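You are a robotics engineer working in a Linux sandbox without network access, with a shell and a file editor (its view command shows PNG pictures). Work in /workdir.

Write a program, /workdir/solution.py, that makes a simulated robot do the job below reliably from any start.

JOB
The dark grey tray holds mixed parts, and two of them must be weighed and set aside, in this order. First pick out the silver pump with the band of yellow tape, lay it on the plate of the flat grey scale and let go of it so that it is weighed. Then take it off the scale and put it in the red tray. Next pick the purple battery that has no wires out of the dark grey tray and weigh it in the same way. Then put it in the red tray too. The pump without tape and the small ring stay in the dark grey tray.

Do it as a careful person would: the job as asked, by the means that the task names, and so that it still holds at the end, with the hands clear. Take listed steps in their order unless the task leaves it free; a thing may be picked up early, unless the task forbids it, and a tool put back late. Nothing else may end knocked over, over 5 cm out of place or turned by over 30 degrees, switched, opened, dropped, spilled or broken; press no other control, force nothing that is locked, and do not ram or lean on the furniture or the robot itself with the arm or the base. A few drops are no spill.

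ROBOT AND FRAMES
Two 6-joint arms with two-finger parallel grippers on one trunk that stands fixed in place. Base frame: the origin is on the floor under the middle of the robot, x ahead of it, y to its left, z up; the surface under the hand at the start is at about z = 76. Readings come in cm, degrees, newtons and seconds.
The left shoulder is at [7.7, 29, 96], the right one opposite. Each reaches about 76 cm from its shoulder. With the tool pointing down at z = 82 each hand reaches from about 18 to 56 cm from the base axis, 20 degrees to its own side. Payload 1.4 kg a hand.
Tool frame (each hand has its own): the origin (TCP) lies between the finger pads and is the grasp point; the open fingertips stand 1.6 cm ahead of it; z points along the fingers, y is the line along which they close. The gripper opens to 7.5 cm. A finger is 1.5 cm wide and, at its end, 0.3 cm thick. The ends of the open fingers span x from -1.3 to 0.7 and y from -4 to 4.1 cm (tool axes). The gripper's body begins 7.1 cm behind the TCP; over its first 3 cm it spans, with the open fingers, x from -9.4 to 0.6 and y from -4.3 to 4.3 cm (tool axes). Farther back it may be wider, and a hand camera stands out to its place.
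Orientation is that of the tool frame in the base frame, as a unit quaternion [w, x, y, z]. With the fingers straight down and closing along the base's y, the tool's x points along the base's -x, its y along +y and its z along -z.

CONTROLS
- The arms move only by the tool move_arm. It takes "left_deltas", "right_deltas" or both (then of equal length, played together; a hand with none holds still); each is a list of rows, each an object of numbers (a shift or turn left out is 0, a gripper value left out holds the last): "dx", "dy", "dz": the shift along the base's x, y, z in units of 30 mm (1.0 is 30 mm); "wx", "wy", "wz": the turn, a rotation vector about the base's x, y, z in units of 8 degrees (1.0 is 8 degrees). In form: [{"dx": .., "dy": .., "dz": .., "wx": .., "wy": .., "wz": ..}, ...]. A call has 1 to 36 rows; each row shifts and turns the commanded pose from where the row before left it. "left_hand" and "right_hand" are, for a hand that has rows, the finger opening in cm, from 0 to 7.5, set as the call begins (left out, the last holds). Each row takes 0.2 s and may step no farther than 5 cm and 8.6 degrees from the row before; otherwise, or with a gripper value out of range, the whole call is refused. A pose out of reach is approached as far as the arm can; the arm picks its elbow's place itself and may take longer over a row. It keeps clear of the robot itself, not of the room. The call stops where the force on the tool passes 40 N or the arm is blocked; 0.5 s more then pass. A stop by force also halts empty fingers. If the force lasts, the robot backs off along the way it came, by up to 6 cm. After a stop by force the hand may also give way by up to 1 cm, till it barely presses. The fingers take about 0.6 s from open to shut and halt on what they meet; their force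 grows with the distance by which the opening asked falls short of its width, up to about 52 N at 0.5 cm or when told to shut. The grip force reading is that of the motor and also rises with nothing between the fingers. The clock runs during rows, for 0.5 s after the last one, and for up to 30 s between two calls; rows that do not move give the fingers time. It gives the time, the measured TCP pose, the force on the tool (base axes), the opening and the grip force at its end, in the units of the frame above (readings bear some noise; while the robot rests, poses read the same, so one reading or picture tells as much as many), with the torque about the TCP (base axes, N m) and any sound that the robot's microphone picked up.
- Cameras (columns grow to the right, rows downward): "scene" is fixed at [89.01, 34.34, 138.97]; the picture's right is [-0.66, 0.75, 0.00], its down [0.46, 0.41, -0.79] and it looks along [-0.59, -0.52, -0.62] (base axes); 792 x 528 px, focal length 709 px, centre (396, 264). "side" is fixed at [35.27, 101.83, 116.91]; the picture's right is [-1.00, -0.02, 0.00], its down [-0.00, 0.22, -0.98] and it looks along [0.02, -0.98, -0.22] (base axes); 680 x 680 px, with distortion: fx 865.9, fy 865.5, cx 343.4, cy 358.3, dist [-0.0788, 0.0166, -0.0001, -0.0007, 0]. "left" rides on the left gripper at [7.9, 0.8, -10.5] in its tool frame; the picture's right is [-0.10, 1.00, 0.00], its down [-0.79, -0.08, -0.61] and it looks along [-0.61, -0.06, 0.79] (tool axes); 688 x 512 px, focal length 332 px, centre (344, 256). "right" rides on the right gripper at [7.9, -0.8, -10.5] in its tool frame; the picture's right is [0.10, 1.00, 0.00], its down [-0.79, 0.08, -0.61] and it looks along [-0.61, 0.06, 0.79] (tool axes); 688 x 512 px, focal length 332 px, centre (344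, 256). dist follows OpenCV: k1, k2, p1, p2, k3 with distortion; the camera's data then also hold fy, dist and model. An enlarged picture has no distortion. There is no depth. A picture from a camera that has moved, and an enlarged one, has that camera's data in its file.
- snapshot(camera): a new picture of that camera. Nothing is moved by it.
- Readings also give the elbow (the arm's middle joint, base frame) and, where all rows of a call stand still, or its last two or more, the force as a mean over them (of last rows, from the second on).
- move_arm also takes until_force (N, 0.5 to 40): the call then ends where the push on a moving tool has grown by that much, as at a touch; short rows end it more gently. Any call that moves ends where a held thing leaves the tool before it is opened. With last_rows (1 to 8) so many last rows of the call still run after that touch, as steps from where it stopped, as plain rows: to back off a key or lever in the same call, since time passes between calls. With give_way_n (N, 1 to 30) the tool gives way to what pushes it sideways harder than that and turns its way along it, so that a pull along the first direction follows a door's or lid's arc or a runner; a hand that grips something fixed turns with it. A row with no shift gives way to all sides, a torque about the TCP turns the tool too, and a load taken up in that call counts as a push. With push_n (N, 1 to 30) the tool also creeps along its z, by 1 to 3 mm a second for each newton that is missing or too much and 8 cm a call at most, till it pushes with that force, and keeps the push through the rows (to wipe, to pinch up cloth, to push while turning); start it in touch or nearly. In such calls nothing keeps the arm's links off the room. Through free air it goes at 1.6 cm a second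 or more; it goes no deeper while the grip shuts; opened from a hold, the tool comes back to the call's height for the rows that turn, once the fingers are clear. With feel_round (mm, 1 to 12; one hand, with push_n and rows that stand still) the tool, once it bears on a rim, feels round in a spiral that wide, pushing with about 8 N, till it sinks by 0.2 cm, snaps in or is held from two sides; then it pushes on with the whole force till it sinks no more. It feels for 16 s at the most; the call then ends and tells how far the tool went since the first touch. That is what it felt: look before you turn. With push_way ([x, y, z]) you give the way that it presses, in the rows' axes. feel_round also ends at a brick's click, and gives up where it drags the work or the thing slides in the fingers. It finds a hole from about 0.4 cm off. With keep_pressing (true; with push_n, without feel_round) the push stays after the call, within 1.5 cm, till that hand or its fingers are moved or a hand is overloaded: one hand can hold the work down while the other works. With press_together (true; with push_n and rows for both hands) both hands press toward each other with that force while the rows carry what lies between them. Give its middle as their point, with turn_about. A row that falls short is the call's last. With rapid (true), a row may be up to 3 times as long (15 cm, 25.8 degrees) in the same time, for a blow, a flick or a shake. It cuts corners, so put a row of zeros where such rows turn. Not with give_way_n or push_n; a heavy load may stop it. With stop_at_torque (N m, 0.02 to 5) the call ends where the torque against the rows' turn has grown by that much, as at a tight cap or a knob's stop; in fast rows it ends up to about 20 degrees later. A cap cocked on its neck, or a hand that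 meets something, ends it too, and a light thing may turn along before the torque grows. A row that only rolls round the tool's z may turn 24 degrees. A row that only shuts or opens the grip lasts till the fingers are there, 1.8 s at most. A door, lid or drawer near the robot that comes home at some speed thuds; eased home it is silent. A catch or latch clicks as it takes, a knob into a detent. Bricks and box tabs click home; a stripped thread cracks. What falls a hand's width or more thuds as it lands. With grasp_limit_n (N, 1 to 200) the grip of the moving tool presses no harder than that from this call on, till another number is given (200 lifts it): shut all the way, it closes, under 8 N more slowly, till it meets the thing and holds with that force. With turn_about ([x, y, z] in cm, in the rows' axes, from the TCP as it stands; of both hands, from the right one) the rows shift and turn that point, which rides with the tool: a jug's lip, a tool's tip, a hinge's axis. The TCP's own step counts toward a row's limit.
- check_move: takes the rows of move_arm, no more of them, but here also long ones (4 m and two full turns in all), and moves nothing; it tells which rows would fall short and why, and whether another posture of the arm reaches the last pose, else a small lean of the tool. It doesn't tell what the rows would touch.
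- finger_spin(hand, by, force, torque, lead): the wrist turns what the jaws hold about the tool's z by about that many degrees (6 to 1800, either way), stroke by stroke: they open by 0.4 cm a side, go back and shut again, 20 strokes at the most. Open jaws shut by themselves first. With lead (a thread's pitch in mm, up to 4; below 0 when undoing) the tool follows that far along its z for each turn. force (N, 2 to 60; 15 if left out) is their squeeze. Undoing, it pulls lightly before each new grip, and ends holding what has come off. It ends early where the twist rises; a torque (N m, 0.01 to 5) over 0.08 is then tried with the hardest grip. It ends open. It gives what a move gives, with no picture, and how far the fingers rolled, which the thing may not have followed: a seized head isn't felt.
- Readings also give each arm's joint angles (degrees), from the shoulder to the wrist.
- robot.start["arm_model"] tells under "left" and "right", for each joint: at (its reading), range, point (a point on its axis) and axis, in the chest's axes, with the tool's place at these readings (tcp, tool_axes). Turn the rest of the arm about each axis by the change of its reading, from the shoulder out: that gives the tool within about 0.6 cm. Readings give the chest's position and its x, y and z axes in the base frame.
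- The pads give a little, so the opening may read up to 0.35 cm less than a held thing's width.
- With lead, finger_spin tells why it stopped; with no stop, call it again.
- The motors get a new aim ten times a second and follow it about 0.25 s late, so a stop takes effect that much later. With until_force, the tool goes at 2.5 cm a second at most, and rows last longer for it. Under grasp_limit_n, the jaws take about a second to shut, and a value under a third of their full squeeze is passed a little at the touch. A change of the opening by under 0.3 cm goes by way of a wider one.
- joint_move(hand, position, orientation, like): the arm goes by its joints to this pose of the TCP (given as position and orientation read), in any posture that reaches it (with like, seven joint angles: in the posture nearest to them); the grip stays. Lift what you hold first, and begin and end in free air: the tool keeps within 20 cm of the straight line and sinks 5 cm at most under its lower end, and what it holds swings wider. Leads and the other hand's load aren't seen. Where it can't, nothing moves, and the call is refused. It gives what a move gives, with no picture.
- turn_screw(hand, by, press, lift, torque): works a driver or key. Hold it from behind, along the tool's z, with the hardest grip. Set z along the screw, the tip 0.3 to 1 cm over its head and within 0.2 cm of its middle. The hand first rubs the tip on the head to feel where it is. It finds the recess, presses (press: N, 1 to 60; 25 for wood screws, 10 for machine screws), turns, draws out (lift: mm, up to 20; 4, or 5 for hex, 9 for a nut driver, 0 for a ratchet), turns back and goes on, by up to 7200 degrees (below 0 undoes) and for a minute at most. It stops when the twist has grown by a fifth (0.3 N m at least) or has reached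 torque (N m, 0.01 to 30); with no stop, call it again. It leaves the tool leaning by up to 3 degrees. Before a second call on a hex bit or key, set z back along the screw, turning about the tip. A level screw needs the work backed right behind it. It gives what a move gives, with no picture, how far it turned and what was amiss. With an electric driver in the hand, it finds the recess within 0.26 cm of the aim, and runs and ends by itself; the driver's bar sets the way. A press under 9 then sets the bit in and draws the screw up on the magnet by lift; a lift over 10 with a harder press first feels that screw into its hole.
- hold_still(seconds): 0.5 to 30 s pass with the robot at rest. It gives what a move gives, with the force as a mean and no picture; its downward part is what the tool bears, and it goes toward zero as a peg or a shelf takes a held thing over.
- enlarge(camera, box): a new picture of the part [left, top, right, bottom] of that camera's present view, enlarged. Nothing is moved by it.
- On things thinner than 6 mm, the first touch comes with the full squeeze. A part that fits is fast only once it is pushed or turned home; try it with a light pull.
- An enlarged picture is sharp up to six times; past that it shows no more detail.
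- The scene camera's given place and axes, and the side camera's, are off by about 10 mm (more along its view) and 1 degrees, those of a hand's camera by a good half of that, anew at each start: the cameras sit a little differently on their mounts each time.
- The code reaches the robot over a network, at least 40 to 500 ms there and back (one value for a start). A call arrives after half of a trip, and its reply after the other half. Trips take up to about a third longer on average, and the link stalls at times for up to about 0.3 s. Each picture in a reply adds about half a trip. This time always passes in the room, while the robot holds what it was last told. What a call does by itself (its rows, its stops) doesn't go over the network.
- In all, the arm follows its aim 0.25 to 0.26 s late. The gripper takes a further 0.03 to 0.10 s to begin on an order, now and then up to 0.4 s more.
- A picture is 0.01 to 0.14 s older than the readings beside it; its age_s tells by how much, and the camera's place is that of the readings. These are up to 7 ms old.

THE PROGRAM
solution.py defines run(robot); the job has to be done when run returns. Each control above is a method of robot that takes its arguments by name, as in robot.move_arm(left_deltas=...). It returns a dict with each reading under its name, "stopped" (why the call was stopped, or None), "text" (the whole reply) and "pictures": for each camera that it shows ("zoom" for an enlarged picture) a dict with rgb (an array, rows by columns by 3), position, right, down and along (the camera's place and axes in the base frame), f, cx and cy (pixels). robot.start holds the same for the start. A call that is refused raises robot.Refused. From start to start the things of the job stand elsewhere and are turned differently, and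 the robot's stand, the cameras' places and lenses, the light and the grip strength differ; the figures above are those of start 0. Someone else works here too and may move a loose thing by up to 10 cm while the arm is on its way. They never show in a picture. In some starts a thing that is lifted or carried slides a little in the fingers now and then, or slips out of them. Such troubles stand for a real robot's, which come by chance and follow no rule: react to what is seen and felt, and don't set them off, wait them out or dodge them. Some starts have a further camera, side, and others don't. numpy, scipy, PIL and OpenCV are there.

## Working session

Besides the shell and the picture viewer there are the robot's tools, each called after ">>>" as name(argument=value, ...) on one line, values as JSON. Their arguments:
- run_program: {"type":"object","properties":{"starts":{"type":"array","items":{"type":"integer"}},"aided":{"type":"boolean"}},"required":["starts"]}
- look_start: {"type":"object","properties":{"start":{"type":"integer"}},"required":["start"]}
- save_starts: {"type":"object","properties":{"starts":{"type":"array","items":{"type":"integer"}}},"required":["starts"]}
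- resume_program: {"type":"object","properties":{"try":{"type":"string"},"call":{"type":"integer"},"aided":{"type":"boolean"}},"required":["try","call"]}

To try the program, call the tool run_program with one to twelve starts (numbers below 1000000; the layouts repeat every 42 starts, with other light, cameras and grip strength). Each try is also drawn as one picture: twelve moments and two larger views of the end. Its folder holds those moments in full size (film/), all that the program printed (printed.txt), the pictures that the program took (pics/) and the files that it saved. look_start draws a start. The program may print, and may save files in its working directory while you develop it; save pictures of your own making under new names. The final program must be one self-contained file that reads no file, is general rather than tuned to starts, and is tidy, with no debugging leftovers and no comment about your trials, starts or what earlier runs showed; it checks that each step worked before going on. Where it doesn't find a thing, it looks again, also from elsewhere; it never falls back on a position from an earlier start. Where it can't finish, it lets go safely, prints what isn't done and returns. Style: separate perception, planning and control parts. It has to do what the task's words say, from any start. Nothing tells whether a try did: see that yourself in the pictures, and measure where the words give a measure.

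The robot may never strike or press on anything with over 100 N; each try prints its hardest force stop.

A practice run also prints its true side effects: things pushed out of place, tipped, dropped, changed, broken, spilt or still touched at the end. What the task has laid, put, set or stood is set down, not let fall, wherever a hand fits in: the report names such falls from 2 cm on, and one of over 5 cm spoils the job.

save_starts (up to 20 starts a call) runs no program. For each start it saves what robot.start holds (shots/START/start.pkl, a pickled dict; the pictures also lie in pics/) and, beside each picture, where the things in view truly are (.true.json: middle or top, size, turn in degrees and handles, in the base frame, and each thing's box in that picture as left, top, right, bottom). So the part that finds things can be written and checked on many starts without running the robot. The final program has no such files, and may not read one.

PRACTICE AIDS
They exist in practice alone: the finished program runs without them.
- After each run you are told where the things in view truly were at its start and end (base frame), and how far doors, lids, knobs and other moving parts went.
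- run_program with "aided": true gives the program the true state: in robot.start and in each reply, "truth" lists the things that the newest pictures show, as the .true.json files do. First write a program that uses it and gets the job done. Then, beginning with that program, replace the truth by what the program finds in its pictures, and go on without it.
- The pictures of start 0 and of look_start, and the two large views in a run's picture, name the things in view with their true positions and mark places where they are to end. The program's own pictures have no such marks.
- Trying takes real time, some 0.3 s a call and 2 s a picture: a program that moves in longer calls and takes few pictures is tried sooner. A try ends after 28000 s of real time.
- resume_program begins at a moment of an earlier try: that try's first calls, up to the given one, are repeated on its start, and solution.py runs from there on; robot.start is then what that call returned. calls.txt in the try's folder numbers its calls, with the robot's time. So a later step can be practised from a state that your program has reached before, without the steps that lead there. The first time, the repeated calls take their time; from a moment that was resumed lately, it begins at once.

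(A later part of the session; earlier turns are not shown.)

```bash
cd /workdir; cat src/40_planning.py; cat src/20_shapes.py
```

```text
# ======================================================================================================
# Planning
# ======================================================================================================

DOWN = pose(np.diag([-1.0, 1.0, -1.0]))
BEAM_FRONT, BEAM_TOP = 16.5, 89.5
STRAIGHTEST_ELBOW = 15.0
FINGER_GAPS = np.array([0.25, 0.4, 0.55, 0.75])
PITCHES = np.arange(0, 36, 5)

Grasp = namedtuple('Grasp', 'hand hold approach opening')


class Arm:
    """The kinematics of one arm: a turning base, three pitch joints and a two-joint wrist."""

    def __init__(self, model, chest):
        moving = [k for k, (low, high) in enumerate(model['range']) if high > low]
        self.low, self.high = np.array(model['range'])[moving].T
        self.low[2] = STRAIGHTEST_ELBOW
        self.rest = np.array(model['at'])[moving]
        self.points = points = apply(chest, np.array(model['point'])[moving])
        self.axes = axes = unit(np.array(model['axis'])[moving] @ chest[:3, :3].T)
        self.rest_tool = tool = chest @ pose(np.transpose(model['tool_axes']), model['tcp'])
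        wrist = points[5] + axes[5] * ((points[4] - points[5]) @ axes[5])
        self.base, self.wrist_in_tool = points[0], apply(inv(tool), wrist[None])[0]
        outward = unit((wrist - self.base) * [1, 1, 0])
        across, plane = np.cross(UP, outward), outward + 1j * UP
        hinge = np.cross(tool[:3, 2], across)
        chain = (np.vstack([points[1:4], wrist]) - self.base) @ plane
        self.shoulder, self.links = chain[0], np.diff(chain)
        self.hand_link = self.links[2] / (hinge @ plane)
        self.signs = np.sign([axes[0, 2], *(axes[1:4] @ -across), axes[4] @ hinge, axes[5] @ tool[:3, 2]])
        self.rest_angles = self._angles(tool)

    def _angles(self, tools):
        """Angles between the links. Places in the arm's upright plane are complex numbers."""
        wrist = tools[..., :3, :3] @ self.wrist_in_tool + tools[..., :3, 3] - self.base
        outward = unit(wrist * [1, 1, 0])
        across, plane = np.cross(UP, outward), outward + 1j * UP
        hinge = unit(np.cross(tools[..., :3, 2], across))
        hand = self.hand_link * (hinge * plane).sum(-1)
        span = (wrist * plane).sum(-1) - hand - self.shoulder
        upper, fore, length = abs(self.links[0]), abs(self.links[1]), abs(span)
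        cosine = (upper ** 2 + length ** 2 - fore ** 2) / (2 * upper * length)
        upper_way = np.angle(span) + np.arccos(np.clip(cosine, -1, 1))
        fore_way = np.angle(span - upper * np.exp(1j * upper_way))
        return np.degrees(np.stack([
            np.arctan2(outward[..., 1], outward[..., 0]), upper_way, fore_way - upper_way, np.angle(hand) - fore_way,
            np.arcsin(np.clip((tools[..., :3, 2] * across).sum(-1), -1, 1)),
            np.arctan2((tools[..., :3, 1] * hinge).sum(-1), -(tools[..., :3, 0] * hinge).sum(-1))], -1))

    def joints(self, tools):
        return self.rest + self.signs * (self._angles(tools) - self.rest_angles)

    def tools(self, joints):
        result = self.rest_tool
        for k in reversed(range(len(self.axes))):
            about = pose(turn(np.multiply.outer(joints[..., k] - self.rest[k], self.axes[k])), self.points[k])
            result = about @ pose(position=-self.points[k]) @ result
        return result

    def strain(self, tools):
        """A cost that is 0 well within reach and infinite out of it."""
        joints = self.joints(tools)
        margin = np.minimum(joints - self.low, self.high - joints)
        return np.where(margin.min(-1) < 8, np.inf, (ramp(-margin, -33, -8) ** 2).sum(-1))

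    def path(self, start, end, level, stride):
        """Poses from start to end along a straight line of the joints, arching up to the given level."""
        ends = np.clip(self.joints(np.stack([start, end])), self.low, self.high)
        share = np.linspace(0, 1, 200)[:, None]
        line = self.tools(ends[0] + share * (ends[1] - ends[0]))
        line = corrected(line, (1 - share) * difference(start, line[0]) + share * difference(end, line[-1]))
        run = np.r_[0, np.cumsum(norm(np.diff(line[:, :2, 3], axis=0), axis=1))]
        arch = np.minimum(start[2, 3] + 2 * run, end[2, 3] + 2 * (run[-1] - run))
        line[:, 2, 3] = np.maximum(np.linspace(start[2, 3], end[2, 3], len(line)), np.minimum(arch, level))
        steps = difference(line[1:], line[:-1])
        effort = np.r_[0, np.cumsum(np.maximum(norm(steps[:, :3], axis=1), norm(steps[:, 3:], axis=1) / 2.2))]
        count = int(effort[-1] / stride) + 1
        return [*line[np.searchsorted(effort, effort[-1] * np.arange(1, count) / count)], end]


def pinch(clearance, enough):
    """A cost that grows as a clearance shrinks."""
    return 2.5 * np.maximum(enough - clearance, 0) ** 2


def body_cost(tools):
    """The cost of the camera or the gripper's body coming near the bench or the robot's own beam."""
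    camera = apply(tools, CAMERA_IN_TOOL)[..., 0, :]
    body = apply(tools, grid([0.6, -9.4], [-5, 5], [-6]))
    lowest = np.minimum(camera[..., 2] - CAMERA_RADIUS, body[..., 2].min(-1)) - BENCH_Z
    off_beam = signed_distance(camera[..., 0] - BEAM_FRONT, camera[..., 2] - BEAM_TOP) - CAMERA_RADIUS
    return np.where((off_beam < 1) | (lowest < 3), np.inf, 0.1 * pinch(lowest, 6) + 0.1 * pinch(off_beam, 4))


def clutter_distance(points, holder, clutter):
    """How near the low ones among some points come to the clutter in or on a holder, seen from above."""
    if not len(clutter):
        return 3.0
    local = apply(inv(holder.place), points)
    near = cKDTree(clutter).query(local[..., :2], k=[3], distance_upper_bound=3)[0][..., 0]
    return np.where(local[..., 2] < holder.floor + 2.6, near, 3).min(-1)


def lift_way(tool):
    """The step that raises the tool by 1 cm without moving it across its fingers."""
    way = UP - tool[2, 1] * tool[:3, 1]
    return way / way[2]


def hold_poses(part, flip, offset, pitch, roll=0.0):
    """Tool poses in a lying part's frame, with the fingers as deep as the floor allows at that roll."""
    pitched, rolled = np.radians(pitch), np.radians(np.abs(roll))
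    depth = (part.radius - (part.radius + 0.3) * np.sin(rolled)) / np.cos(rolled)
    beyond = (depth - FINGER[0, 2] * np.sin(pitched)) / np.cos(pitched)
    return flat_pose(offset, 0, 0, flip) @ spin(1, -pitch) @ DOWN @ flat_pose(0, 0, beyond - FINGERTIP, 0)


class Planner:
    """Chooses views, grasps and spots by their cost in reach and clearance."""

    def __init__(self, hands, scene):
        self.hands, self.scene = hands, scene

    def view(self, point, distance, side, in_use):
        """The hand and the tool pose for a steep look at a point, preferably from `side` degrees round."""
        pitch, swing, above, stretch = grid(np.arange(-15, 41, 5), np.arange(-60, 61, 20), [8, 13, 18], [1, 1.15, 1.3]).T
        sight = np.c_[0 * above, -np.sin(np.radians(above)), np.cos(np.radians(above))]
        choices = []
        for hand in self.hands:
            bearing = np.degrees(np.arctan2(*(point - hand.arm.base)[1::-1]))
            tools = shifted(spin(2, bearing + swing) @ spin(1, -pitch) @ DOWN, point)
            tools = tools @ pose(position=-apply(hand.eye.mount, (distance * stretch)[:, None] * sight))
            ray = unit(point - apply(tools, CAMERA_IN_TOOL)[:, 0])
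            cost = (hand.strain(tools) + 6 * (1 + ray[:, 2]) + (stretch - 1) + 0.01 * np.abs(above - 18)
                    + 0.01 * np.abs(swing - side) + 0.4 * (hand is not in_use)
                    + np.where(tools[:, 2, 3] < BENCH_Z + 10.5, np.inf, 0))
            if hand.load or not in_use.load:
                choices.append((cost.min(), hand, tools[cost.argmin()]))
        cost, hand, tool = min(choices, key=lambda choice: choice[0])
        return (hand, tool) if np.isfinite(cost) else (None, None)

    def clearance(self, points, part, holder):
        """How far points lie from everything but the part itself."""
        distances = [each.distance(apply(inv(each.place), points), each is holder) for each in self.scene.fixtures
                     if each.place is not None and (each is not holder or isinstance(each, Tray))]
        distances += [other.distance(apply(inv(other.place), points)) for other in self.scene.parts
                      if other is not part and other.holder is holder]
        return np.min(distances + [np.full(points.shape[:-1], 9.0)], 0)

    def finger_costs(self, tools, part, holder, gaps, clutter=()):
        """The cost of each finger standing open by each of the gaps, by finger and gap."""
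        costs = []
        for side in (1, -1):
            for gap in gaps:
                points = apply(tools, finger_skin(side) + [0, side * (part.radius + gap), 0])
                cost = pinch(self.clearance(points, part, holder).min(-1), 0.7) + pinch(gap, 0.7)
                costs.append(cost + 0.6 * pinch(clutter_distance(points, holder, clutter), 0.8))
        return np.reshape(costs, (2, len(gaps)) + tools.shape[:-2])

    def widest_opening(self, tool, part):
        """How far the fingers can open round a part before they come near something else."""
        room = min(self.clearance(apply(tool, finger_skin(side) + [0, side * part.radius, 0]), part, part.holder).min()
                   for side in (1, -1))
        return 2 * (part.radius + np.clip(0.6 * room, 0, 1.5))

    def spots(self, part, goal):
        """The places where the part can lie on the goal, and their costs."""
        x, y, yaw = grid(np.arange(-4.8, 4.9, 1.2), np.arange(-4.8, 4.9, 1.2), np.arange(0, 360, 15)).T
        middle = goal.plate_middle if isinstance(goal, Scale) else np.zeros(2)
        local = flat_pose(middle[0] + x, middle[1] + y, goal.floor + part.radius, yaw)
        ends = apply(local, part.axis_points())
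        if isinstance(goal, Scale):
            margin = (goal.plate_half - np.abs(ends[..., :2] - middle)).min((1, 2)) - part.radius
            cost = np.where(margin < 1.2, np.inf, 0.03 * pinch(margin, 4))
        else:
            margin = self.clearance(apply(goal.place, ends), part, goal).min(1) - part.radius
            cost = np.where(margin < 0.5, np.inf, 0.25 * pinch(margin, 1.8))
            if part is not self.scene.parts[-1]:
                cost = cost + 0.3 * (1 - ramp(np.abs(ends[..., 1].mean(1)), 0, 1.2)) + 0.2 * np.abs(local[:, 1, 0])
        return goal.place @ local[np.isfinite(cost)], cost[np.isfinite(cost)]

    def layings(self, hand, part, goal, hold, spots):
        """The tool poses that lay a held part on the spots with some roll, and their costs, by spot and roll."""
        rolls = np.array([0, -8, 8, -16, 16])
        tools = spots[:, None] @ spin(0, rolls) @ hold
        cost = np.maximum(hand.strain(tools), hand.strain(shifted(tools, 6 * UP))) + (rolls / 16) ** 2 * 0.7
        if isinstance(goal, Tray):
            near = np.isfinite(cost)
            cost[near] += self.finger_costs(tools[near], part, goal, [0.3]).sum((0, 1)) - 2 * pinch(0.3, 0.7)
        return tools, cost

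    def later_costs(self, part, goal, spots):
        """For each spot on the scale, the cost of going on from there to the red tray."""
        least = np.full(len(spots), 9.0)
        if goal is self.scene.scale:
            last_spots, last_costs = self.spots(part, self.scene.target)
            for hand in self.hands:
                for flip, pitch in grid([0, 180], PITCHES[1::2]):
                    hold = hold_poses(part, flip, 0, pitch)
                    onward = self.layings(hand, part, self.scene.target, hold, last_spots)[1] + last_costs[:, None]
                    cost = np.maximum(hand.strain(spots @ hold), hand.strain(shifted(spots @ hold, 6 * UP)))
                    least = np.minimum(least, cost + 0.4 * (pitch / 35) ** 2 + onward.min(initial=np.inf))
        return least - least.min(initial=9.0)

    def grasp(self, part, goal, clutter):
        """The best grasp for taking the part to the goal, or None."""
        flip, pitch, offset, roll = grid([0, 180], PITCHES, np.linspace(-1, 1, 5), np.arange(-15, 16, 5)).T
        holds = hold_poses(part, flip, offset, pitch, roll)
        tools = part.place @ spin(0, roll) @ holds
        fingers = self.finger_costs(tools, part, part.holder, FINGER_GAPS, clutter)
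        pairs = fingers[0][:, None] + fingers[1] + 2.5 * np.subtract.outer(FINGER_GAPS, FINGER_GAPS)[..., None] ** 2
        comfort = pairs.min((0, 1)) + 0.3 * offset ** 2 + 0.4 * (pitch / 35) ** 2 + 0.5 * (roll / 15) ** 2
        spots, spot_costs = self.spots(part, goal)
        spot_costs = spot_costs + self.later_costs(part, goal, spots)
        choices = []
        for hand in self.hands:
            cost = comfort + np.maximum(hand.strain(tools), hand.strain(shifted(tools, 6 * UP)))
            for kind in grid([0, 180], PITCHES):
                alike = (flip == kind[0]) & (pitch == kind[1])
                if np.isfinite(cost[alike]).any():
                    onward = self.layings(hand, part, goal, hold_poses(part, kind[0], 0, kind[1]), spots)[1]
                    cost[alike] += (onward + spot_costs[:, None]).min(initial=np.inf)
            choices.append((cost.min(), hand, cost.argmin()))
        cost, hand, k = min(choices, key=lambda choice: choice[0])
        if not np.isfinite(cost):
            return None
        gaps = grid(FINGER_GAPS, FINGER_GAPS)[pairs[..., k].argmin()]
        approach = spin(0, roll[k]) @ holds[k] @ flat_pose(0, (gaps[0] - gaps[1]) / 2, 0, 0)
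        return Grasp(hand, holds[k], approach, 2 * part.radius + gaps.sum())

    def escape(self, tool, part, clutter):
        """The shift along a gripped part's axis that takes it clear of its neighbours before it is lifted."""
        steps = np.linspace(-1.6, 1.6, 9)
        shifts = np.outer(steps, unit(part.place[:3, 0] * [1, 1, 0]))
        skin = part.skin(np.linspace(-part.half, part.half + part.nozzle, 12), [-90, 0, 90])
        body = apply(shifted(part.place, shifts), skin)
        cost = (pinch(self.clearance(body, part, part.holder).min(-1), 1.0)
                + 0.6 * pinch(clutter_distance(body, part.holder, clutter), 1.8)
                + self.finger_costs(shifted(tool, shifts), part, part.holder, [0], clutter).sum((0, 1)))
        return shifts[np.argmin(cost + 0.1 * np.abs(steps))]

    def laying(self, hand, part, goal):
        """The part's pose in the goal's frame, rolled as the hand should hold it on laying it there, or None."""
        spots, spot_costs = self.spots(part, goal)
        tools, cost = self.layings(hand, part, goal, hand.hold, spots)
        cost = cost + (spot_costs + self.later_costs(part, goal, spots))[:, None]
        cost = cost + 0.002 * norm(difference(tools, hand.place)[..., 3:], axis=-1)
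        if not np.isfinite(cost).any():
            return None
        return inv(goal.place) @ tools[np.unravel_index(cost.argmin(), cost.shape)] @ inv(hand.hold)


# ======================================================================================================
# Shapes of the things and of the gripper
# ======================================================================================================

BENCH_Z = 76.0
FINGERTIP = 1.6
CAMERA_IN_TOOL = np.array([[7.9, 0.0, -10.5]])
CAMERA_RADIUS = 2.0
WIDE_OPEN = 7.5
EMPTY_WIDTH = 0.35
# Sections of a finger: z, the x of its back and front edges, and its thickness (tool frame).
FINGER = np.array([(1.6, -0.8, 0.6, 0.3), (-1.2, -3.0, 0.65, 0.72), (-4.9, -6.0, 0.65, 2.35)])


class Bench:
    """The work surface. Like the trays and the scale, it can hold a part."""
    name, floor = 'bench', 0.0
    place = pose(position=[0, 0, BENCH_Z])


class Tray:
    """An open box. Its frame lies in the middle of its foot, with x along its length."""
    half, radius, wall, height, floor = np.array([7.5, 5.75]), 0.8, 0.3, 4.0, 0.3
    viewing_distance = 24.0

    def __init__(self, name, colour):
        self.name, self.colour, self.place = name, colour, None
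        self.ground = 'green' if colour == 'grey' else 'not red'
        self.body = 'not green' if colour == 'grey' else 'red'

    def ring(self, grow, z=height, step=0.5):
        return rounded_box(self.half, self.radius, z, step, grow)

    def outline(self, eye):
        foot = self.ring(0, 0, 0.8)
        return np.vstack([self.ring(0), self.ring(-self.wall), foot[facing(foot, eye) > 0.12]])

    def probes(self, eye):
        """Points on both sides of the silhouette, with the colours they should have."""
        outside = self.ring(0.17, step=0.8)
        return [(self.ring(-0.15, step=0.8)[:, :3], self.body), (outside[facing(outside, eye) < 0, :3], self.ground)]

    def signature(self, eye):
        """Points well inside and well outside, with the colours they should have."""
        outside = self.ring(1.2, step=2.5)
        return [(grid(np.linspace(-6, 6, 5), np.linspace(-4.4, 4.4, 4), [self.height]), self.colour),
                (outside[facing(outside, eye) < 0, :3], self.ground)]

    def distance(self, points, from_inside):
        beyond = np.abs(points[..., :2]) - self.half
        if from_inside:
            return signed_distance(-beyond.max(-1) - self.wall, points[..., 2] - self.height)
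        return signed_distance(beyond[..., 0], beyond[..., 1], points[..., 2] - self.height)

    def bears(self, part):
        """Whether the part lies inside, below the rim."""
        axis = apply(part.local, part.axis_points())
        return (np.abs(axis[:, :2]) < self.half).all() and axis[:, 2].max() < self.height


class Scale:
    """A flat plate. Its frame lies in the middle of its foot, with x pointing away from the display."""
    name, half, radius, height, floor = 'scale', np.array([10.98, 8.47]), 1.8, 1.8, 1.8
    plate_middle, plate_half = np.array([1.8, 0.0]), np.array([7.0, 7.3])
    button = np.array([-8.6, -5.5, 2.0])
    viewing_distance = 30.0

    def __init__(self):
        self.place = None

    def ring(self, grow, step=0.5):
        return rounded_box(self.half, self.radius, self.height - 0.1, step, grow)

    def outline(self, eye):
        return self.ring(0)

    def probes(self, eye):
        return [(self.ring(-0.25, 1)[:, :3], 'not green'), (self.ring(0.25, 1)[:, :3], 'not pale')]

    def signature(self, eye):
        return [(grid(np.linspace(-9, 9, 5), np.linspace(-7, 7, 4), [self.height]), 'pale'),
                (self.ring(1.5, 3)[:, :3], 'not pale')]

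    def distance(self, points, from_inside):
        beyond = np.abs(points[..., :2]) - self.half
        return signed_distance(beyond[..., 0], beyond[..., 1], points[..., 2] - self.height)

    def bears(self, part):
        """Whether the part lies wholly on the plate."""
        return (np.abs(apply(part.local, part.axis_points())[:, :2] - self.plate_middle) < self.plate_half - 0.5).all()


class Part:
    """A cylinder with a coloured stretch, and perhaps a nozzle. Its frame lies in the cylinder's middle,
    with x along its axis. Its place is kept relative to whatever it lies in or on."""

    def __init__(self, name, colour, radius, half, bevel, coloured, seams=(), nozzle=0.0):
        self.name, self.colour, self.radius, self.half, self.bevel = name, colour, radius, half, bevel
        self.coloured, self.seams, self.nozzle = coloured, seams, nozzle
        self.holder = self.local = None

    @property
    def place(self):
        return self.holder.place @ self.local

    def skin(self, xs, angles, grow=0.0):
        """Surface points; angle 0 is the side towards z."""
        x, angle = grid(xs, np.radians(angles)).T
        return np.c_[x, (self.radius + grow) * np.sin(angle), (self.radius + grow) * np.cos(angle)]

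    def outline(self, eye):
        """The edges that an eye on the z side sees."""
        edges = [trace(self.skin([0.15 - self.half, self.half - 0.15], [angle]), 0.2) for angle in (-82, 82)]
        edges += [trace(self.skin([x], np.linspace(-60, 60, 9), -0.02), 0.25) for x in self.seams]
        for end in (-1, 1):
            if end * eye[0] - self.half > 0.3 * eye[2] and not (end > 0 and self.nozzle):
                edges.append(trace(self.skin([end * self.half], np.linspace(0, 360, 25), -self.bevel), 0.2))
            else:
                edges.append(trace(self.skin([end * (self.half - self.bevel / 2)], np.linspace(-60, 60, 9), -0.05), 0.15))
        return np.vstack(edges)

    def probes(self):
        """Points that should have the part's colour, and points round them that should not."""
        low, high = self.coloured
        stretch = np.linspace(low + 0.2, high - 0.2, 7)
        around = [self.skin(stretch, [-85, 85], 0.2), self.skin([high + 0.3, high + 0.7], [-40, 0, 40])]
        if low > -self.half:
            around.append(self.skin([low - 0.3], [-40, 0, 40]))
        on = self.skin(stretch, [-55, -35, -12, 12, 35, 55])
        return [(on, self.colour), (np.vstack(around), 'not ' + self.colour)]

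    def lumps(self):
        """Convex pieces that cover the part, as corner points."""
        ring = np.arange(0, 360, 45)
        pieces = [self.skin([-self.half - 0.1, self.half + 0.1], ring, 0.05)]
        return pieces + ([self.skin([self.half, self.half + self.nozzle], ring, -0.25)] if self.nozzle else [])

    def axis_points(self):
        return grid(np.linspace(0.5 * self.radius - self.half, self.half + self.nozzle - self.radius, 6), [0], [0])

    def distance(self, points):
        along = np.maximum(-self.half - points[..., 0], points[..., 0] - self.half - self.nozzle)
        return signed_distance(along, norm(points[..., 1:], axis=-1) - self.radius)


def finger_outline(opening):
    """The fingers' edges as the hand's camera sees them."""
    edges = [([(0.6, 0.25, 1.5), (0.64, 0.71, -1.22), (0.65, 1.54, -3.2)], 0.2),
             ([(0.57, 0.08, 1.55), (0.57, 0.24, 1.55)], 0.03),
             ([(0.45, 0.02, 1.6), (-0.55, 0.02, 1.6)], 0.15),
             ([(-1.56, 0.09, 1.0), (-3.99, 0.09, -2.8)], 0.25)]
    return np.vstack([trace((np.array(corners) + [0, opening / 2, 0]) * [1, side, 1], step)
                      for corners, step in edges for side in (1, -1)])


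def gripper_lumps(opening):
    """Convex pieces that cover the gripper, as corner points in the tool frame."""
    sections = [grid([back, front], [0, thick], [z]) for z, back, front, thick in FINGER]
    pieces = [np.vstack(sections[:2]), np.vstack(sections[1:]), grid([0.7, -9.4], [0, 2.6], [-4.9, -7.1])]
    half = max(4.4, opening / 2 + 2.6)
    return ([(piece + [0, opening / 2, 0]) * [1, side, 1] for piece in pieces for side in (1, -1)]
            + [grid([0.7, -9.4], [-half, half], [-5.6, -9])])


def finger_skin(side):
    """Points on the outer face of a finger whose inner face lies at y = 0."""
    points = []
    for z in (1.6, 0.8, 0, -0.8, -1.6, -2.2, -2.9, -3.8, -4.9):
        back, front, thick = [np.interp(-z, -FINGER[:, 0], FINGER[:, k]) for k in (1, 2, 3)]
        points += [(x, side * thick, z) for x in np.linspace(back, front, 4)]
    return np.array(points + [(-9.4, side * 2.4, -4.9)])
```

```bash
cd /workdir; cat src/30_perception.py
```

```text
# ======================================================================================================
# Perception
# ======================================================================================================

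View = namedtuple('View', 'picture placing outline probes')
Fit = namedtuple('Fit', 'change support tint shown score')
Sighting = namedtuple('Sighting', 'holder local point score')
HAND_SHARE = np.array([0, 0, 1, 1, 1, 0])


class Picture:
    """A hand camera's picture, with its edges and colours."""
    DIRECTIONS = 12

    def __init__(self, shot):
        self.smooth = cv2.GaussianBlur(shot['rgb'].astype(np.float32), (0, 0), 0.8)
        self.height, self.width = self.smooth.shape[:2]
        self.focal, self.centre = shot['f'], np.array([shot['cx'], shot['cy']]) - 0.5
        self.reported = pose(np.column_stack([shot['right'], shot['down'], shot['along']]), shot['position'])
        self.hidden = np.zeros((self.height, self.width), bool)
        level = 16 * np.sqrt(self.smooth + 8)
        self.gx = cv2.Sobel(level, cv2.CV_32F, 1, 0, scale=1 / 8)
        self.gy = cv2.Sobel(level, cv2.CV_32F, 0, 1, scale=1 / 8)
        xx, yy, xy = (self.gx ** 2).mean(2), (self.gy ** 2).mean(2), (self.gx * self.gy).mean(2)
        self.contrast, self.angle = np.sqrt(xx + yy), np.arctan2(2 * xy, xx - yy) / 2
        self.faint = max(1.5, 2 * float(np.median(self.contrast)))
        dx, dy = [(16 * self.contrast * part(self.angle)).astype(np.int16) for part in (np.cos, np.sin)]
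        self.edges = cv2.Canny(dx, dy, 16 * self.faint, 32 * self.faint, L2gradient=True) > 0

    def masked(self, hidden):
        """The same picture with more pixels left out."""
        other = object.__new__(Picture)
        other.__dict__ = {**self.__dict__, 'hidden': self.hidden | hidden}
        other.__dict__.pop('edge_distance', None)
        return other

    @cached_property
    def edge_distance(self):
        """For each direction, the distance from every pixel to the nearest edge of that direction."""
        maps = np.empty((self.DIRECTIONS, self.height, self.width), np.float32)
        rows, columns = np.nonzero(self.edges & ~self.hidden)
        for k in range(self.DIRECTIONS):
            alike = np.cos(2 * (self.angle[rows, columns] - k * np.pi / self.DIRECTIONS)) > np.cos(np.radians(32))
            blank = np.ones((self.height, self.width), np.uint8)
            blank[rows[alike], columns[alike]] = 0
            maps[k] = np.minimum(cv2.distanceTransform(blank, cv2.DIST_L2, 3), 999)
        return maps

    @cached_property
    def colours(self):
        """For each colour that matters, how surely each pixel has it (0 to 1)."""
        r, g, b = cv2.split(self.smooth)
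        total = r + g + b + 30
        green = ramp((g - r) / total, 0.02, 0.08) * ramp((g - b) / total, -0.06, -0.02)
        grey = (1 - green) * (1 - ramp((np.maximum(r, b) - np.minimum(r, b)) / total, 0.1, 0.16))
        maps = {'green': green, 'grey': grey, 'pale': grey * ramp(total / 3, 70, 110),
                'red': ramp((r - np.maximum(g, b)) / total, 0.1, 0.18)}
        maps['yellow'] = ramp((np.minimum(r, g) - b) / (r + 30), 0.2, 0.36) * ((g > 0.62 * r) & (r > 0.88 * g))
        maps['purple'] = ramp((b - g) / (b + 30), 0.07, 0.15) * ((r > g) & (b > 0.85 * r))
        return maps | {'not ' + name: 1 - image for name, image in maps.items()}

    def pixels(self, points):
        """Pixel places of points given in the camera's frame."""
        return self.centre + self.focal * points[..., :2] / np.maximum(points[..., 2:], 0.5)

    def on_level(self, camera, pixels, z):
        """The points at height z that these pixels show."""
        rays = np.c_[(pixels - self.centre) / self.focal, np.ones(len(pixels))] @ camera[:3, :3].T
        return camera[:3, 3] + rays * (z - camera[2, 3]) / np.minimum(rays[:, 2:], -1e-3)

    def index(self, pixels):
        """Row, column and visibility of pixel places."""
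        column = np.clip(pixels[..., 0] + 0.5, 0, self.width - 1).astype(int)
        row = np.clip(pixels[..., 1] + 0.5, 0, self.height - 1).astype(int)
        inside = (column > 1) & (column < self.width - 2) & (row > 1) & (row < self.height - 2)
        return row, column, inside & ~self.hidden[row, column]

    def cover(self, placing, lumps, margin):
        """Mask of the pixels that these convex pieces take up."""
        mask = np.zeros((self.height, self.width), np.uint8)
        for lump in lumps:
            pixels = np.clip(self.pixels(apply(placing, lump)), -4000, 4000)
            cv2.fillConvexPoly(mask, cv2.convexHull(np.rint(pixels).astype(np.int32)), 1)
        return cv2.dilate(mask, np.ones((2 * margin + 1,) * 2, np.uint8)) > 0

    def draw(self, placing, outline):
        """Pixel places and edge normals of an outline that `placing` puts into the camera's frame."""
        here = self.pixels(apply(placing, outline[:, :3]))
        ahead = self.pixels(apply(placing, outline[:, :3] + 0.05 * outline[:, 3:])) - here
        return here, unit(ahead[..., ::-1] * [1, -1])

    def nearness(self, placing, outline, reach):
        """For each outline point, how near an edge of its direction lies (0 to 1), and whether it is in view."""
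        here, normal = self.draw(placing, outline)
        row, column, seen = self.index(here)
        k = np.rint(np.arctan2(normal[..., 1], normal[..., 0]) * self.DIRECTIONS / np.pi).astype(int)
        near = 1 / (1 + (self.edge_distance[k % self.DIRECTIONS, row, column] / reach) ** 2)
        return np.where(seen, near, 0.4), seen

    def tint(self, placing, probes, unseen=0.5):
        """How well the probes' points have their colours (0 to 1)."""
        shares = [np.zeros(placing.shape[:-2])] if not probes else []
        for points, image in probes:
            row, column, seen = self.index(self.pixels(apply(placing, points)))
            weight = np.where(seen, 1, unseen)
            shares.append((weight * np.where(seen, image[row, column], 0.5)).sum(-1) / (weight.sum(-1) + 0.01))
        return np.mean(shares, 0)

    def edge_offsets(self, here, normal, reach):
        """Signed distance along each normal to the likeliest edge, and that edge's weight."""
        steps = np.arange(-2 * reach - 1, 2 * reach + 1.01, 0.5)
        probe = np.clip(here[:, None] + steps[:, None] * normal[:, None], -9, 9999).astype(np.float32)
        gx, gy = [cv2.remap(g, probe[..., 0], probe[..., 1], cv2.INTER_CUBIC) for g in (self.gx, self.gy)]
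        nx, ny = normal[:, 0, None, None], normal[:, 1, None, None]
        across = np.sqrt(((gx * nx + gy * ny) ** 2).mean(2))
        along = np.sqrt(((gy * nx - gx * ny) ** 2).mean(2))
        before, middle, after = across[:, :-2], across[:, 1:-1], across[:, 2:]
        peak = (middle > before) & (middle >= after) & (middle > self.faint) & (middle > 2 * along[:, 1:-1])
        place = steps[1:-1] + 0.25 * (after - before) / np.maximum(2 * middle - before - after, 1e-6)
        weight = peak * middle / (middle + 3 * self.faint) / (1 + (place / reach) ** 2) ** 2
        each, best = np.arange(len(here)), weight.argmax(1)
        weight = weight[each, best] * self.index(here)[2]
        return np.where(weight > 0, place[each, best], 0), weight


def agreement(views, changes, reach):
    """How well the edges and colours agree with each of the changed poses."""
    total = 0
    for picture, placing, outline, probes in views:
        poses = placing(changes)
        total = total + picture.nearness(poses, outline, reach)[0].mean(-1) + 0.6 * picture.tint(poses, probes)
    return total / len(views)


def fit(views, spread, rounds=9, crowd=400):
    """The likeliest change of a pose, given the edges and colours in some pictures.

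    In each view, placing(changes) gives the shape's poses in the camera's frame. `spread` is the size of
    change expected beforehand. An annealed random search is followed by least squares.
    """
    spread = np.asarray(spread, float)
    size, rng = len(spread), np.random.default_rng(0)

    def slopes(view, change):
        trials = change + np.vstack([np.zeros(size), 0.01 * np.diag(spread)])
        here, normal = view.picture.draw(view.placing(trials), view.outline)
        return here[0], normal[0], 100 * ((here[1:] - here[0]) * normal[0]).sum(-1).T

    def rate(changes, reach):
        return agreement(views, changes, reach) - 0.004 * ((changes / spread) ** 2).sum(-1)

    def polish(change):
        for reach in (2, 1.5, 1.2, 1, 1):
            stiffness, pull = np.eye(size), -change / spread
            for view in views:
                here, normal, slope = slopes(view, change)
                offset, weight = view.picture.edge_offsets(here, normal, reach)
                stiffness = stiffness + 0.5 * slope.T @ (slope * weight[:, None])
                pull = pull + 0.5 * slope.T @ (offset * weight)
            change = change + spread * np.linalg.solve(stiffness, pull)
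        near, seen = np.hstack([view.picture.nearness(view.placing(change), view.outline, 1.5) for view in views])
        tint = np.mean([view.picture.tint(view.placing(change), view.probes, unseen=0.01) for view in views])
        return Fit(change, (near > 0.5).sum() / max(seen.sum(), 20), tint, seen.mean(), rate(change, 1.0))

    moves = []
    for view in views:
        here, _, slope = slopes(view, np.zeros(size))
        moves.append(slope[view.picture.index(here)[2]])
    moves = np.vstack(moves)
    if len(moves) < 12:
        return Fit(np.zeros(size), 0.0, 0.0, 0.0, 0.0)
    metric = moves.T @ moves / len(moves)
    changes = spread * rng.normal(size=(3 * crowd, size)) * rng.uniform(0.3, 1.4, (3 * crowd, 1))
    for reach in np.geomspace(np.clip(0.35 * np.sqrt(np.trace(metric)), 2, 12), 1.5, rounds):
        best = changes[np.argsort(-rate(changes, reach))[:crowd // 10]]
        shake = np.linalg.cholesky(inv(metric * size / reach ** 2 + 4 * np.eye(size)))
        steps = rng.normal(size=(crowd, size)) @ shake.T * rng.uniform(0.3, 1.8, (crowd, 1))
        changes = np.vstack([best, np.repeat(best, 10, 0) + spread * steps])
    leaders = changes[np.argsort(-rate(changes, 1.5))[:24:6]]
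    return max(map(polish, leaders), key=lambda result: result.score)


def towards(places, eye):
    """The poses of a cylinder, rolled so that their z points to the eye."""
    x, position = places[..., :3, 0], places[..., :3, 3]
    y = unit(np.cross(eye - position, x))
    return pose(np.stack([x, y, np.cross(x, y)], -1), position)


def lying(change):
    """Transform for [x, y, z, yaw, pitch]."""
    return flat_pose(*np.moveaxis(change[..., :4], -1, 0)) @ spin(1, change[..., 4])


class Eye:
    """A hand's camera. It knows how it sits on the gripper, and how far the hand is off its readings."""

    def __init__(self, tool, picture):
        self.reported_mount = self.mount = inv(tool) @ picture.reported
        self.error = np.zeros(6)
        self.anchor = self.anchored_at = None

    def read_tool(self, picture):
        return picture.reported @ inv(self.reported_mount)

    def camera(self, picture):
        return corrected(self.read_tool(picture), self.error) @ self.mount

    def calibrate(self, pictures):
        """Finds the camera's true place from the wide-open fingers in its pictures."""
        def placing(change):
            return inv(corrected(self.reported_mount, change))

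        result = fit([View(picture, placing, finger_outline(WIDE_OPEN), []) for picture in pictures],
                     [0.5, 0.5, 0.5, 0.35, 0.35, 0.35])
        self.mount = corrected(self.reported_mount, result.change)
        return result.support > 0.7

    def past_gripper(self, picture, opening):
        return picture.masked(picture.cover(inv(self.mount), gripper_lumps(opening), 3))

    # ---- trays and scale ----

    def _fit_fixture(self, picture, fixture, guess, looseness):
        """Fits the hand's error in height and tilt together with the fixture's place and heading."""
        tool = self.read_tool(picture)
        distance, angle = apart(tool, self.anchored_at) if self.anchor else (99, 99)
        sag, tilt = min(0.55, 0.12 + 0.02 * distance + 0.004 * angle), min(2.5, 0.4 + 0.05 * distance + 0.02 * angle)
        spread = np.hypot([sag, sag, sag, tilt, tilt, tilt], np.array([1, 1, 0, 0, 0, 3]) * looseness)
        eye = (inv(guess) @ self.camera(picture))[:3, 3]

        def placing(change):
            camera = corrected(tool, self.error + change * HAND_SHARE) @ self.mount
            return inv(camera) @ corrected(guess, change * (1 - HAND_SHARE))

        probes = [(points, picture.colours[colour]) for points, colour in fixture.probes(eye)]
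        result = fit([View(picture, placing, fixture.outline(eye), probes)], spread)
        signature = [(points, picture.colours[colour]) for points, colour in fixture.signature(eye)]
        return result._replace(tint=picture.tint(placing(result.change), signature[:1], unseen=0.01))

    def _accept(self, picture, fixture, guess, result):
        self.error = self.error + result.change * HAND_SHARE
        self.anchor, self.anchored_at = fixture, self.read_tool(picture)
        fixture.place = corrected(guess, result.change * (1 - HAND_SHARE))

    def track(self, picture, fixture):
        """Finds a fixture near its known place, and corrects the hand's pose by it."""
        for looseness in (0.15, 0.9) if self.anchor is fixture else (0.9,):
            result = self._fit_fixture(picture, fixture, fixture.place, looseness)
            if result.support > 0.62 and result.tint > 0.55 and result.shown > 0.2:
                self._accept(picture, fixture, fixture.place, result)
                return True
        return False

    def detect(self, picture, fixture):
        """Finds a fixture anywhere in the picture."""
        found = [(self._fit_fixture(picture, fixture, guess, 1.2), guess) for guess in self._scan(picture, fixture)]
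        found = [(result, guess) for result, guess in found
                 if result.support > 0.8 and result.tint > 0.62 and result.shown > 0.62]
        if not found:
            return False
        result, guess = max(found, key=lambda entry: entry[0].score)
        known = fixture.place
        self._accept(picture, fixture, guess, result)
        if isinstance(fixture, Scale):
            reverse = self._button_contrast(picture, fixture) < 0
        else:
            reverse = known is not None and known[:3, 0] @ fixture.place[:3, 0] < 0
        if reverse:
            fixture.place = fixture.place @ spin(2, 180)
        return True

    def _scan(self, picture, fixture):
        """A few likely places for a fixture, by a coarse sweep over the bench."""
        camera = self.camera(picture)
        middles = grid(np.arange(15, 80, 1.4), np.arange(-65, 65, 1.4), [BENCH_Z])
        middles = middles[norm(middles - camera[:3, 3], axis=1) < 75]
        above = np.array([0, 0, 40.0])
        signature = [(points, picture.colours[colour]) for points, colour in fixture.signature(above)]
        core = [(grid([-3.5, 0, 3.5], [-3.5, 0, 3.5], [fixture.height]), signature[0][1])]
        filled = picture.tint(inv(camera) @ pose(position=middles), core, unseen=1)
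        middles = middles[np.argsort(-filled)[:min(2000, int((filled > 0.62).sum()))]]
        if not len(middles):
            return []
        spot, yaw = grid(np.arange(len(middles)), np.arange(0, 180, 9)).T
        places = flat_pose(*middles[spot.astype(int)].T, yaw)
        poses = inv(camera) @ places
        score = (picture.nearness(poses, fixture.ring(-0.1, step=1.2), 5)[0].mean(-1)
                 + picture.tint(poses, signature, unseen=1))
        guesses = []
        while len(guesses) < 3 and score.max() > 1.15:
            guesses.append(places[score.argmax()])
            score[norm(places[:, :3, 3] - guesses[-1][:3, 3], axis=1) < 4] = 0
        return guesses

    def _button_contrast(self, picture, scale):
        """Above 0 if the dark tare button lies at the scale's -x end; unseen, it is taken to face the robot."""
        shades = []
        for place in (scale.place, scale.place @ spin(2, 180)):
            placing = inv(self.camera(picture)) @ place
            points = [rounded_box([size, size], 0.9 * size, 0, 0.3)[:, :3] + scale.button for size in (0.65, 1.7)]
            (row, column, seen), (ring_row, ring_column, _) = [picture.index(picture.pixels(apply(placing, each)))
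                                                               for each in points]
            ratio = np.median(picture.smooth[row, column]) / (np.median(picture.smooth[ring_row, ring_column]) + 1)
            shades.append(ratio if seen.all() else 0.85)
        return shades[1] - shades[0] + 0.05 * scale.place[:2, 0] @ unit(scale.place[:2, 3])

    # ---- parts ----

    @staticmethod
    def _part_view(picture, camera, part, place):
        eye = camera[:3, 3]
        outline = part.outline(apply(inv(towards(place, eye)), eye[None])[0] if place.ndim == 2 else UP)
        return View(picture, lambda change: inv(camera) @ towards(place @ lying(change), eye), outline,
                    [(points, picture.colours[colour]) for points, colour in part.probes()])

    @staticmethod
    def _patches(picture, part):
        """The largest patches of the part's colour: their middle pixels and their areas."""
        mask = ((picture.colours[part.colour] > 0.9) & ~picture.hidden).astype(np.uint8)
        mask = cv2.morphologyEx(mask, cv2.MORPH_CLOSE, np.ones((3, 3), np.uint8))
        _, _, stats, middles = cv2.connectedComponentsWithStats(mask)
        return [(middles[k], stats[k, cv2.CC_STAT_AREA]) for k in 1 + np.argsort(-stats[1:, cv2.CC_STAT_AREA])[:12]]

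    def _within(self, picture, holder):
        """The picture without what a tray's own walls hide."""
        if not isinstance(holder, Tray):
            return picture
        mouth = holder.ring(-holder.wall, step=0.2)[:, :3]
        return picture.masked(~picture.cover(inv(self.camera(picture)) @ holder.place, [mouth], 0))

    def track_part(self, picture, part, sure_of_height=True):
        """Finds a part near its known place."""
        picture, camera = self._within(picture, part.holder), self.camera(picture)
        level = abs(part.local[2, 0]) < 0.05 and sure_of_height
        result = fit([self._part_view(picture, camera, part, part.place)],
                     [0.4, 0.4, 0.03 if level else 0.4, 5, 0.3 if level else 3])
        if result.support < 0.4 or result.tint < 0.66 or result.shown < 0.25:
            return False
        part.local = part.local @ lying(result.change)
        if level:
            part.local[2, 3] = (part.local[2, 3] + 3 * (part.holder.floor + part.radius)) / 4
        return True

    def detect_part(self, picture, part, holders):
        """All sightings of a part in the picture, the best first."""
        camera, sightings = self.camera(picture), []
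        for pixel, area in self._patches(picture, part):
            holder = next(each for each in holders if self._shows(picture, pixel, each))
            height = BENCH_Z + holder.floor + part.radius
            spot = picture.on_level(camera, pixel[None], height + 0.3 * part.radius)[0]
            whole = 2 * part.radius * np.ptp(part.coloured) * (picture.focal / norm(spot - camera[:3, 3])) ** 2
            if not 0.08 * whole < area < 3 * whole or norm(spot - camera[:3, 3]) > 60 or any(
                    norm(each.point - spot[:2]) < 2.6 for each in sightings):
                continue
            inside = self._within(picture, holder)
            offsets = np.linspace(-1, 1, 7)
            dx, dy, yaw = grid(offsets, offsets, np.arange(0, 360 if part.nozzle else 180, 10)).T
            places = flat_pose(spot[0] + dx, spot[1] + dy, height, yaw) @ flat_pose(-np.mean(part.coloured), 0, 0, 0)
            score = agreement([self._part_view(inside, camera, part, places)], np.zeros(5), 3)
            trials = []
            for spread in ([0.35, 0.35, 0.03, 6, 0.3], [0.35, 0.35, 0.03, 6, 0.3], [0.7, 0.7, 0.8, 10, 10]):
                if len(trials) < 2:
                    guess = places[score.argmax()]
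                    score[np.cos(np.radians(yaw - yaw[score.argmax()])) > 0.8] = 0
                else:
                    guess = max(trials, key=lambda trial: trial[0].score)[1]
                result = fit([self._part_view(inside, camera, part, guess)], spread, rounds=6, crowd=200)
                trials.append((result._replace(score=result.score - 0.25 * (len(trials) == 2)), guess))
            result, guess = max(trials, key=lambda trial: trial[0].score)
            place = guess @ lying(result.change)
            if result.support > 0.45 and result.tint > 0.68 and result.shown > 0.4 and not (
                    holder is Bench and self._wired(picture, part, place, holders)):
                sightings.append(Sighting(holder, inv(holder.place) @ place, place[:2, 3], result.score))
        return sorted(sightings, key=lambda each: -each.score)

    def _shows(self, picture, pixel, holder):
        """Whether the pixel looks into this tray, or onto this scale or bench."""
        if holder is Bench:
            return True
        spot = picture.on_level(self.camera(picture), pixel[None], BENCH_Z + max(holder.height, holder.floor + 0.8))
        return bool((np.abs(apply(inv(holder.place), spot)[0, :2]) < holder.half).all())

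    def _wired(self, picture, part, place, holders):
        """Whether a red lead starts at one of the part's ends."""
        camera = self.camera(picture)
        r, g, b = cv2.split(picture.smooth)
        lead = (r - np.maximum(g, b) > 0.12 * r + 6) & ~picture.hidden
        for tray in holders:
            if isinstance(tray, Tray):
                box = np.vstack([tray.ring(0.7, z)[:, :3] for z in (0, tray.height)])
                lead &= ~picture.cover(inv(camera) @ tray.place, [box], 2)
        ends = [part.skin([side * part.half, side * (part.half + 2)], np.arange(0, 360, 45), 0.2) for side in (1, -1)]
        pixels_per_cm = picture.focal / norm(place[:3, 3] - camera[:3, 3])
        return not part.nozzle and (lead & picture.cover(inv(camera) @ place, ends, 1)).sum() > 0.04 * pixels_per_cm ** 2

    def held_part(self, picture, part, hold):
        """The tool's pose in the frame of the part that it holds; unchanged if the part can't be made out."""
        place = inv(hold)
        view = self._part_view(picture, self.mount, part, place)
        near, far = fit([view], [0.5, 0.06, 0.25, 1, 5]), fit([view], [1.2, 0.06, 0.6, 1, 16])
        result = far if far.score > near.score + 0.08 else near
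        return inv(place @ lying(result.change)) if result.support > 0.5 and result.tint > 0.5 else hold

    def clutter(self, picture, part):
        """Points on the edges of whatever else lies round a part, in its holder's frame."""
        camera, holder = self.camera(picture), part.holder
        others = picture.edges & (picture.contrast > 5 * picture.faint) & ~self._within(picture, holder).hidden
        rows, columns = np.nonzero(others & ~picture.cover(inv(camera) @ part.place, part.lumps(), 4))
        points = picture.on_level(camera, np.c_[columns, rows], BENCH_Z + holder.floor + 1.2)
        points = apply(inv(holder.place), points[norm(points - part.place[:3, 3], axis=1) < 8])
        if isinstance(holder, Tray):
            eye = (inv(holder.place) @ camera)[:3, 3]
            feet = points + (points - eye) * 1.2 / (eye[2] - points[:, 2:])
            points = points[(np.abs(feet[:, :2]) < holder.half - holder.wall - 0.35).all(1)]
        return points[:0 if isinstance(holder, Scale) else None, :2]
```

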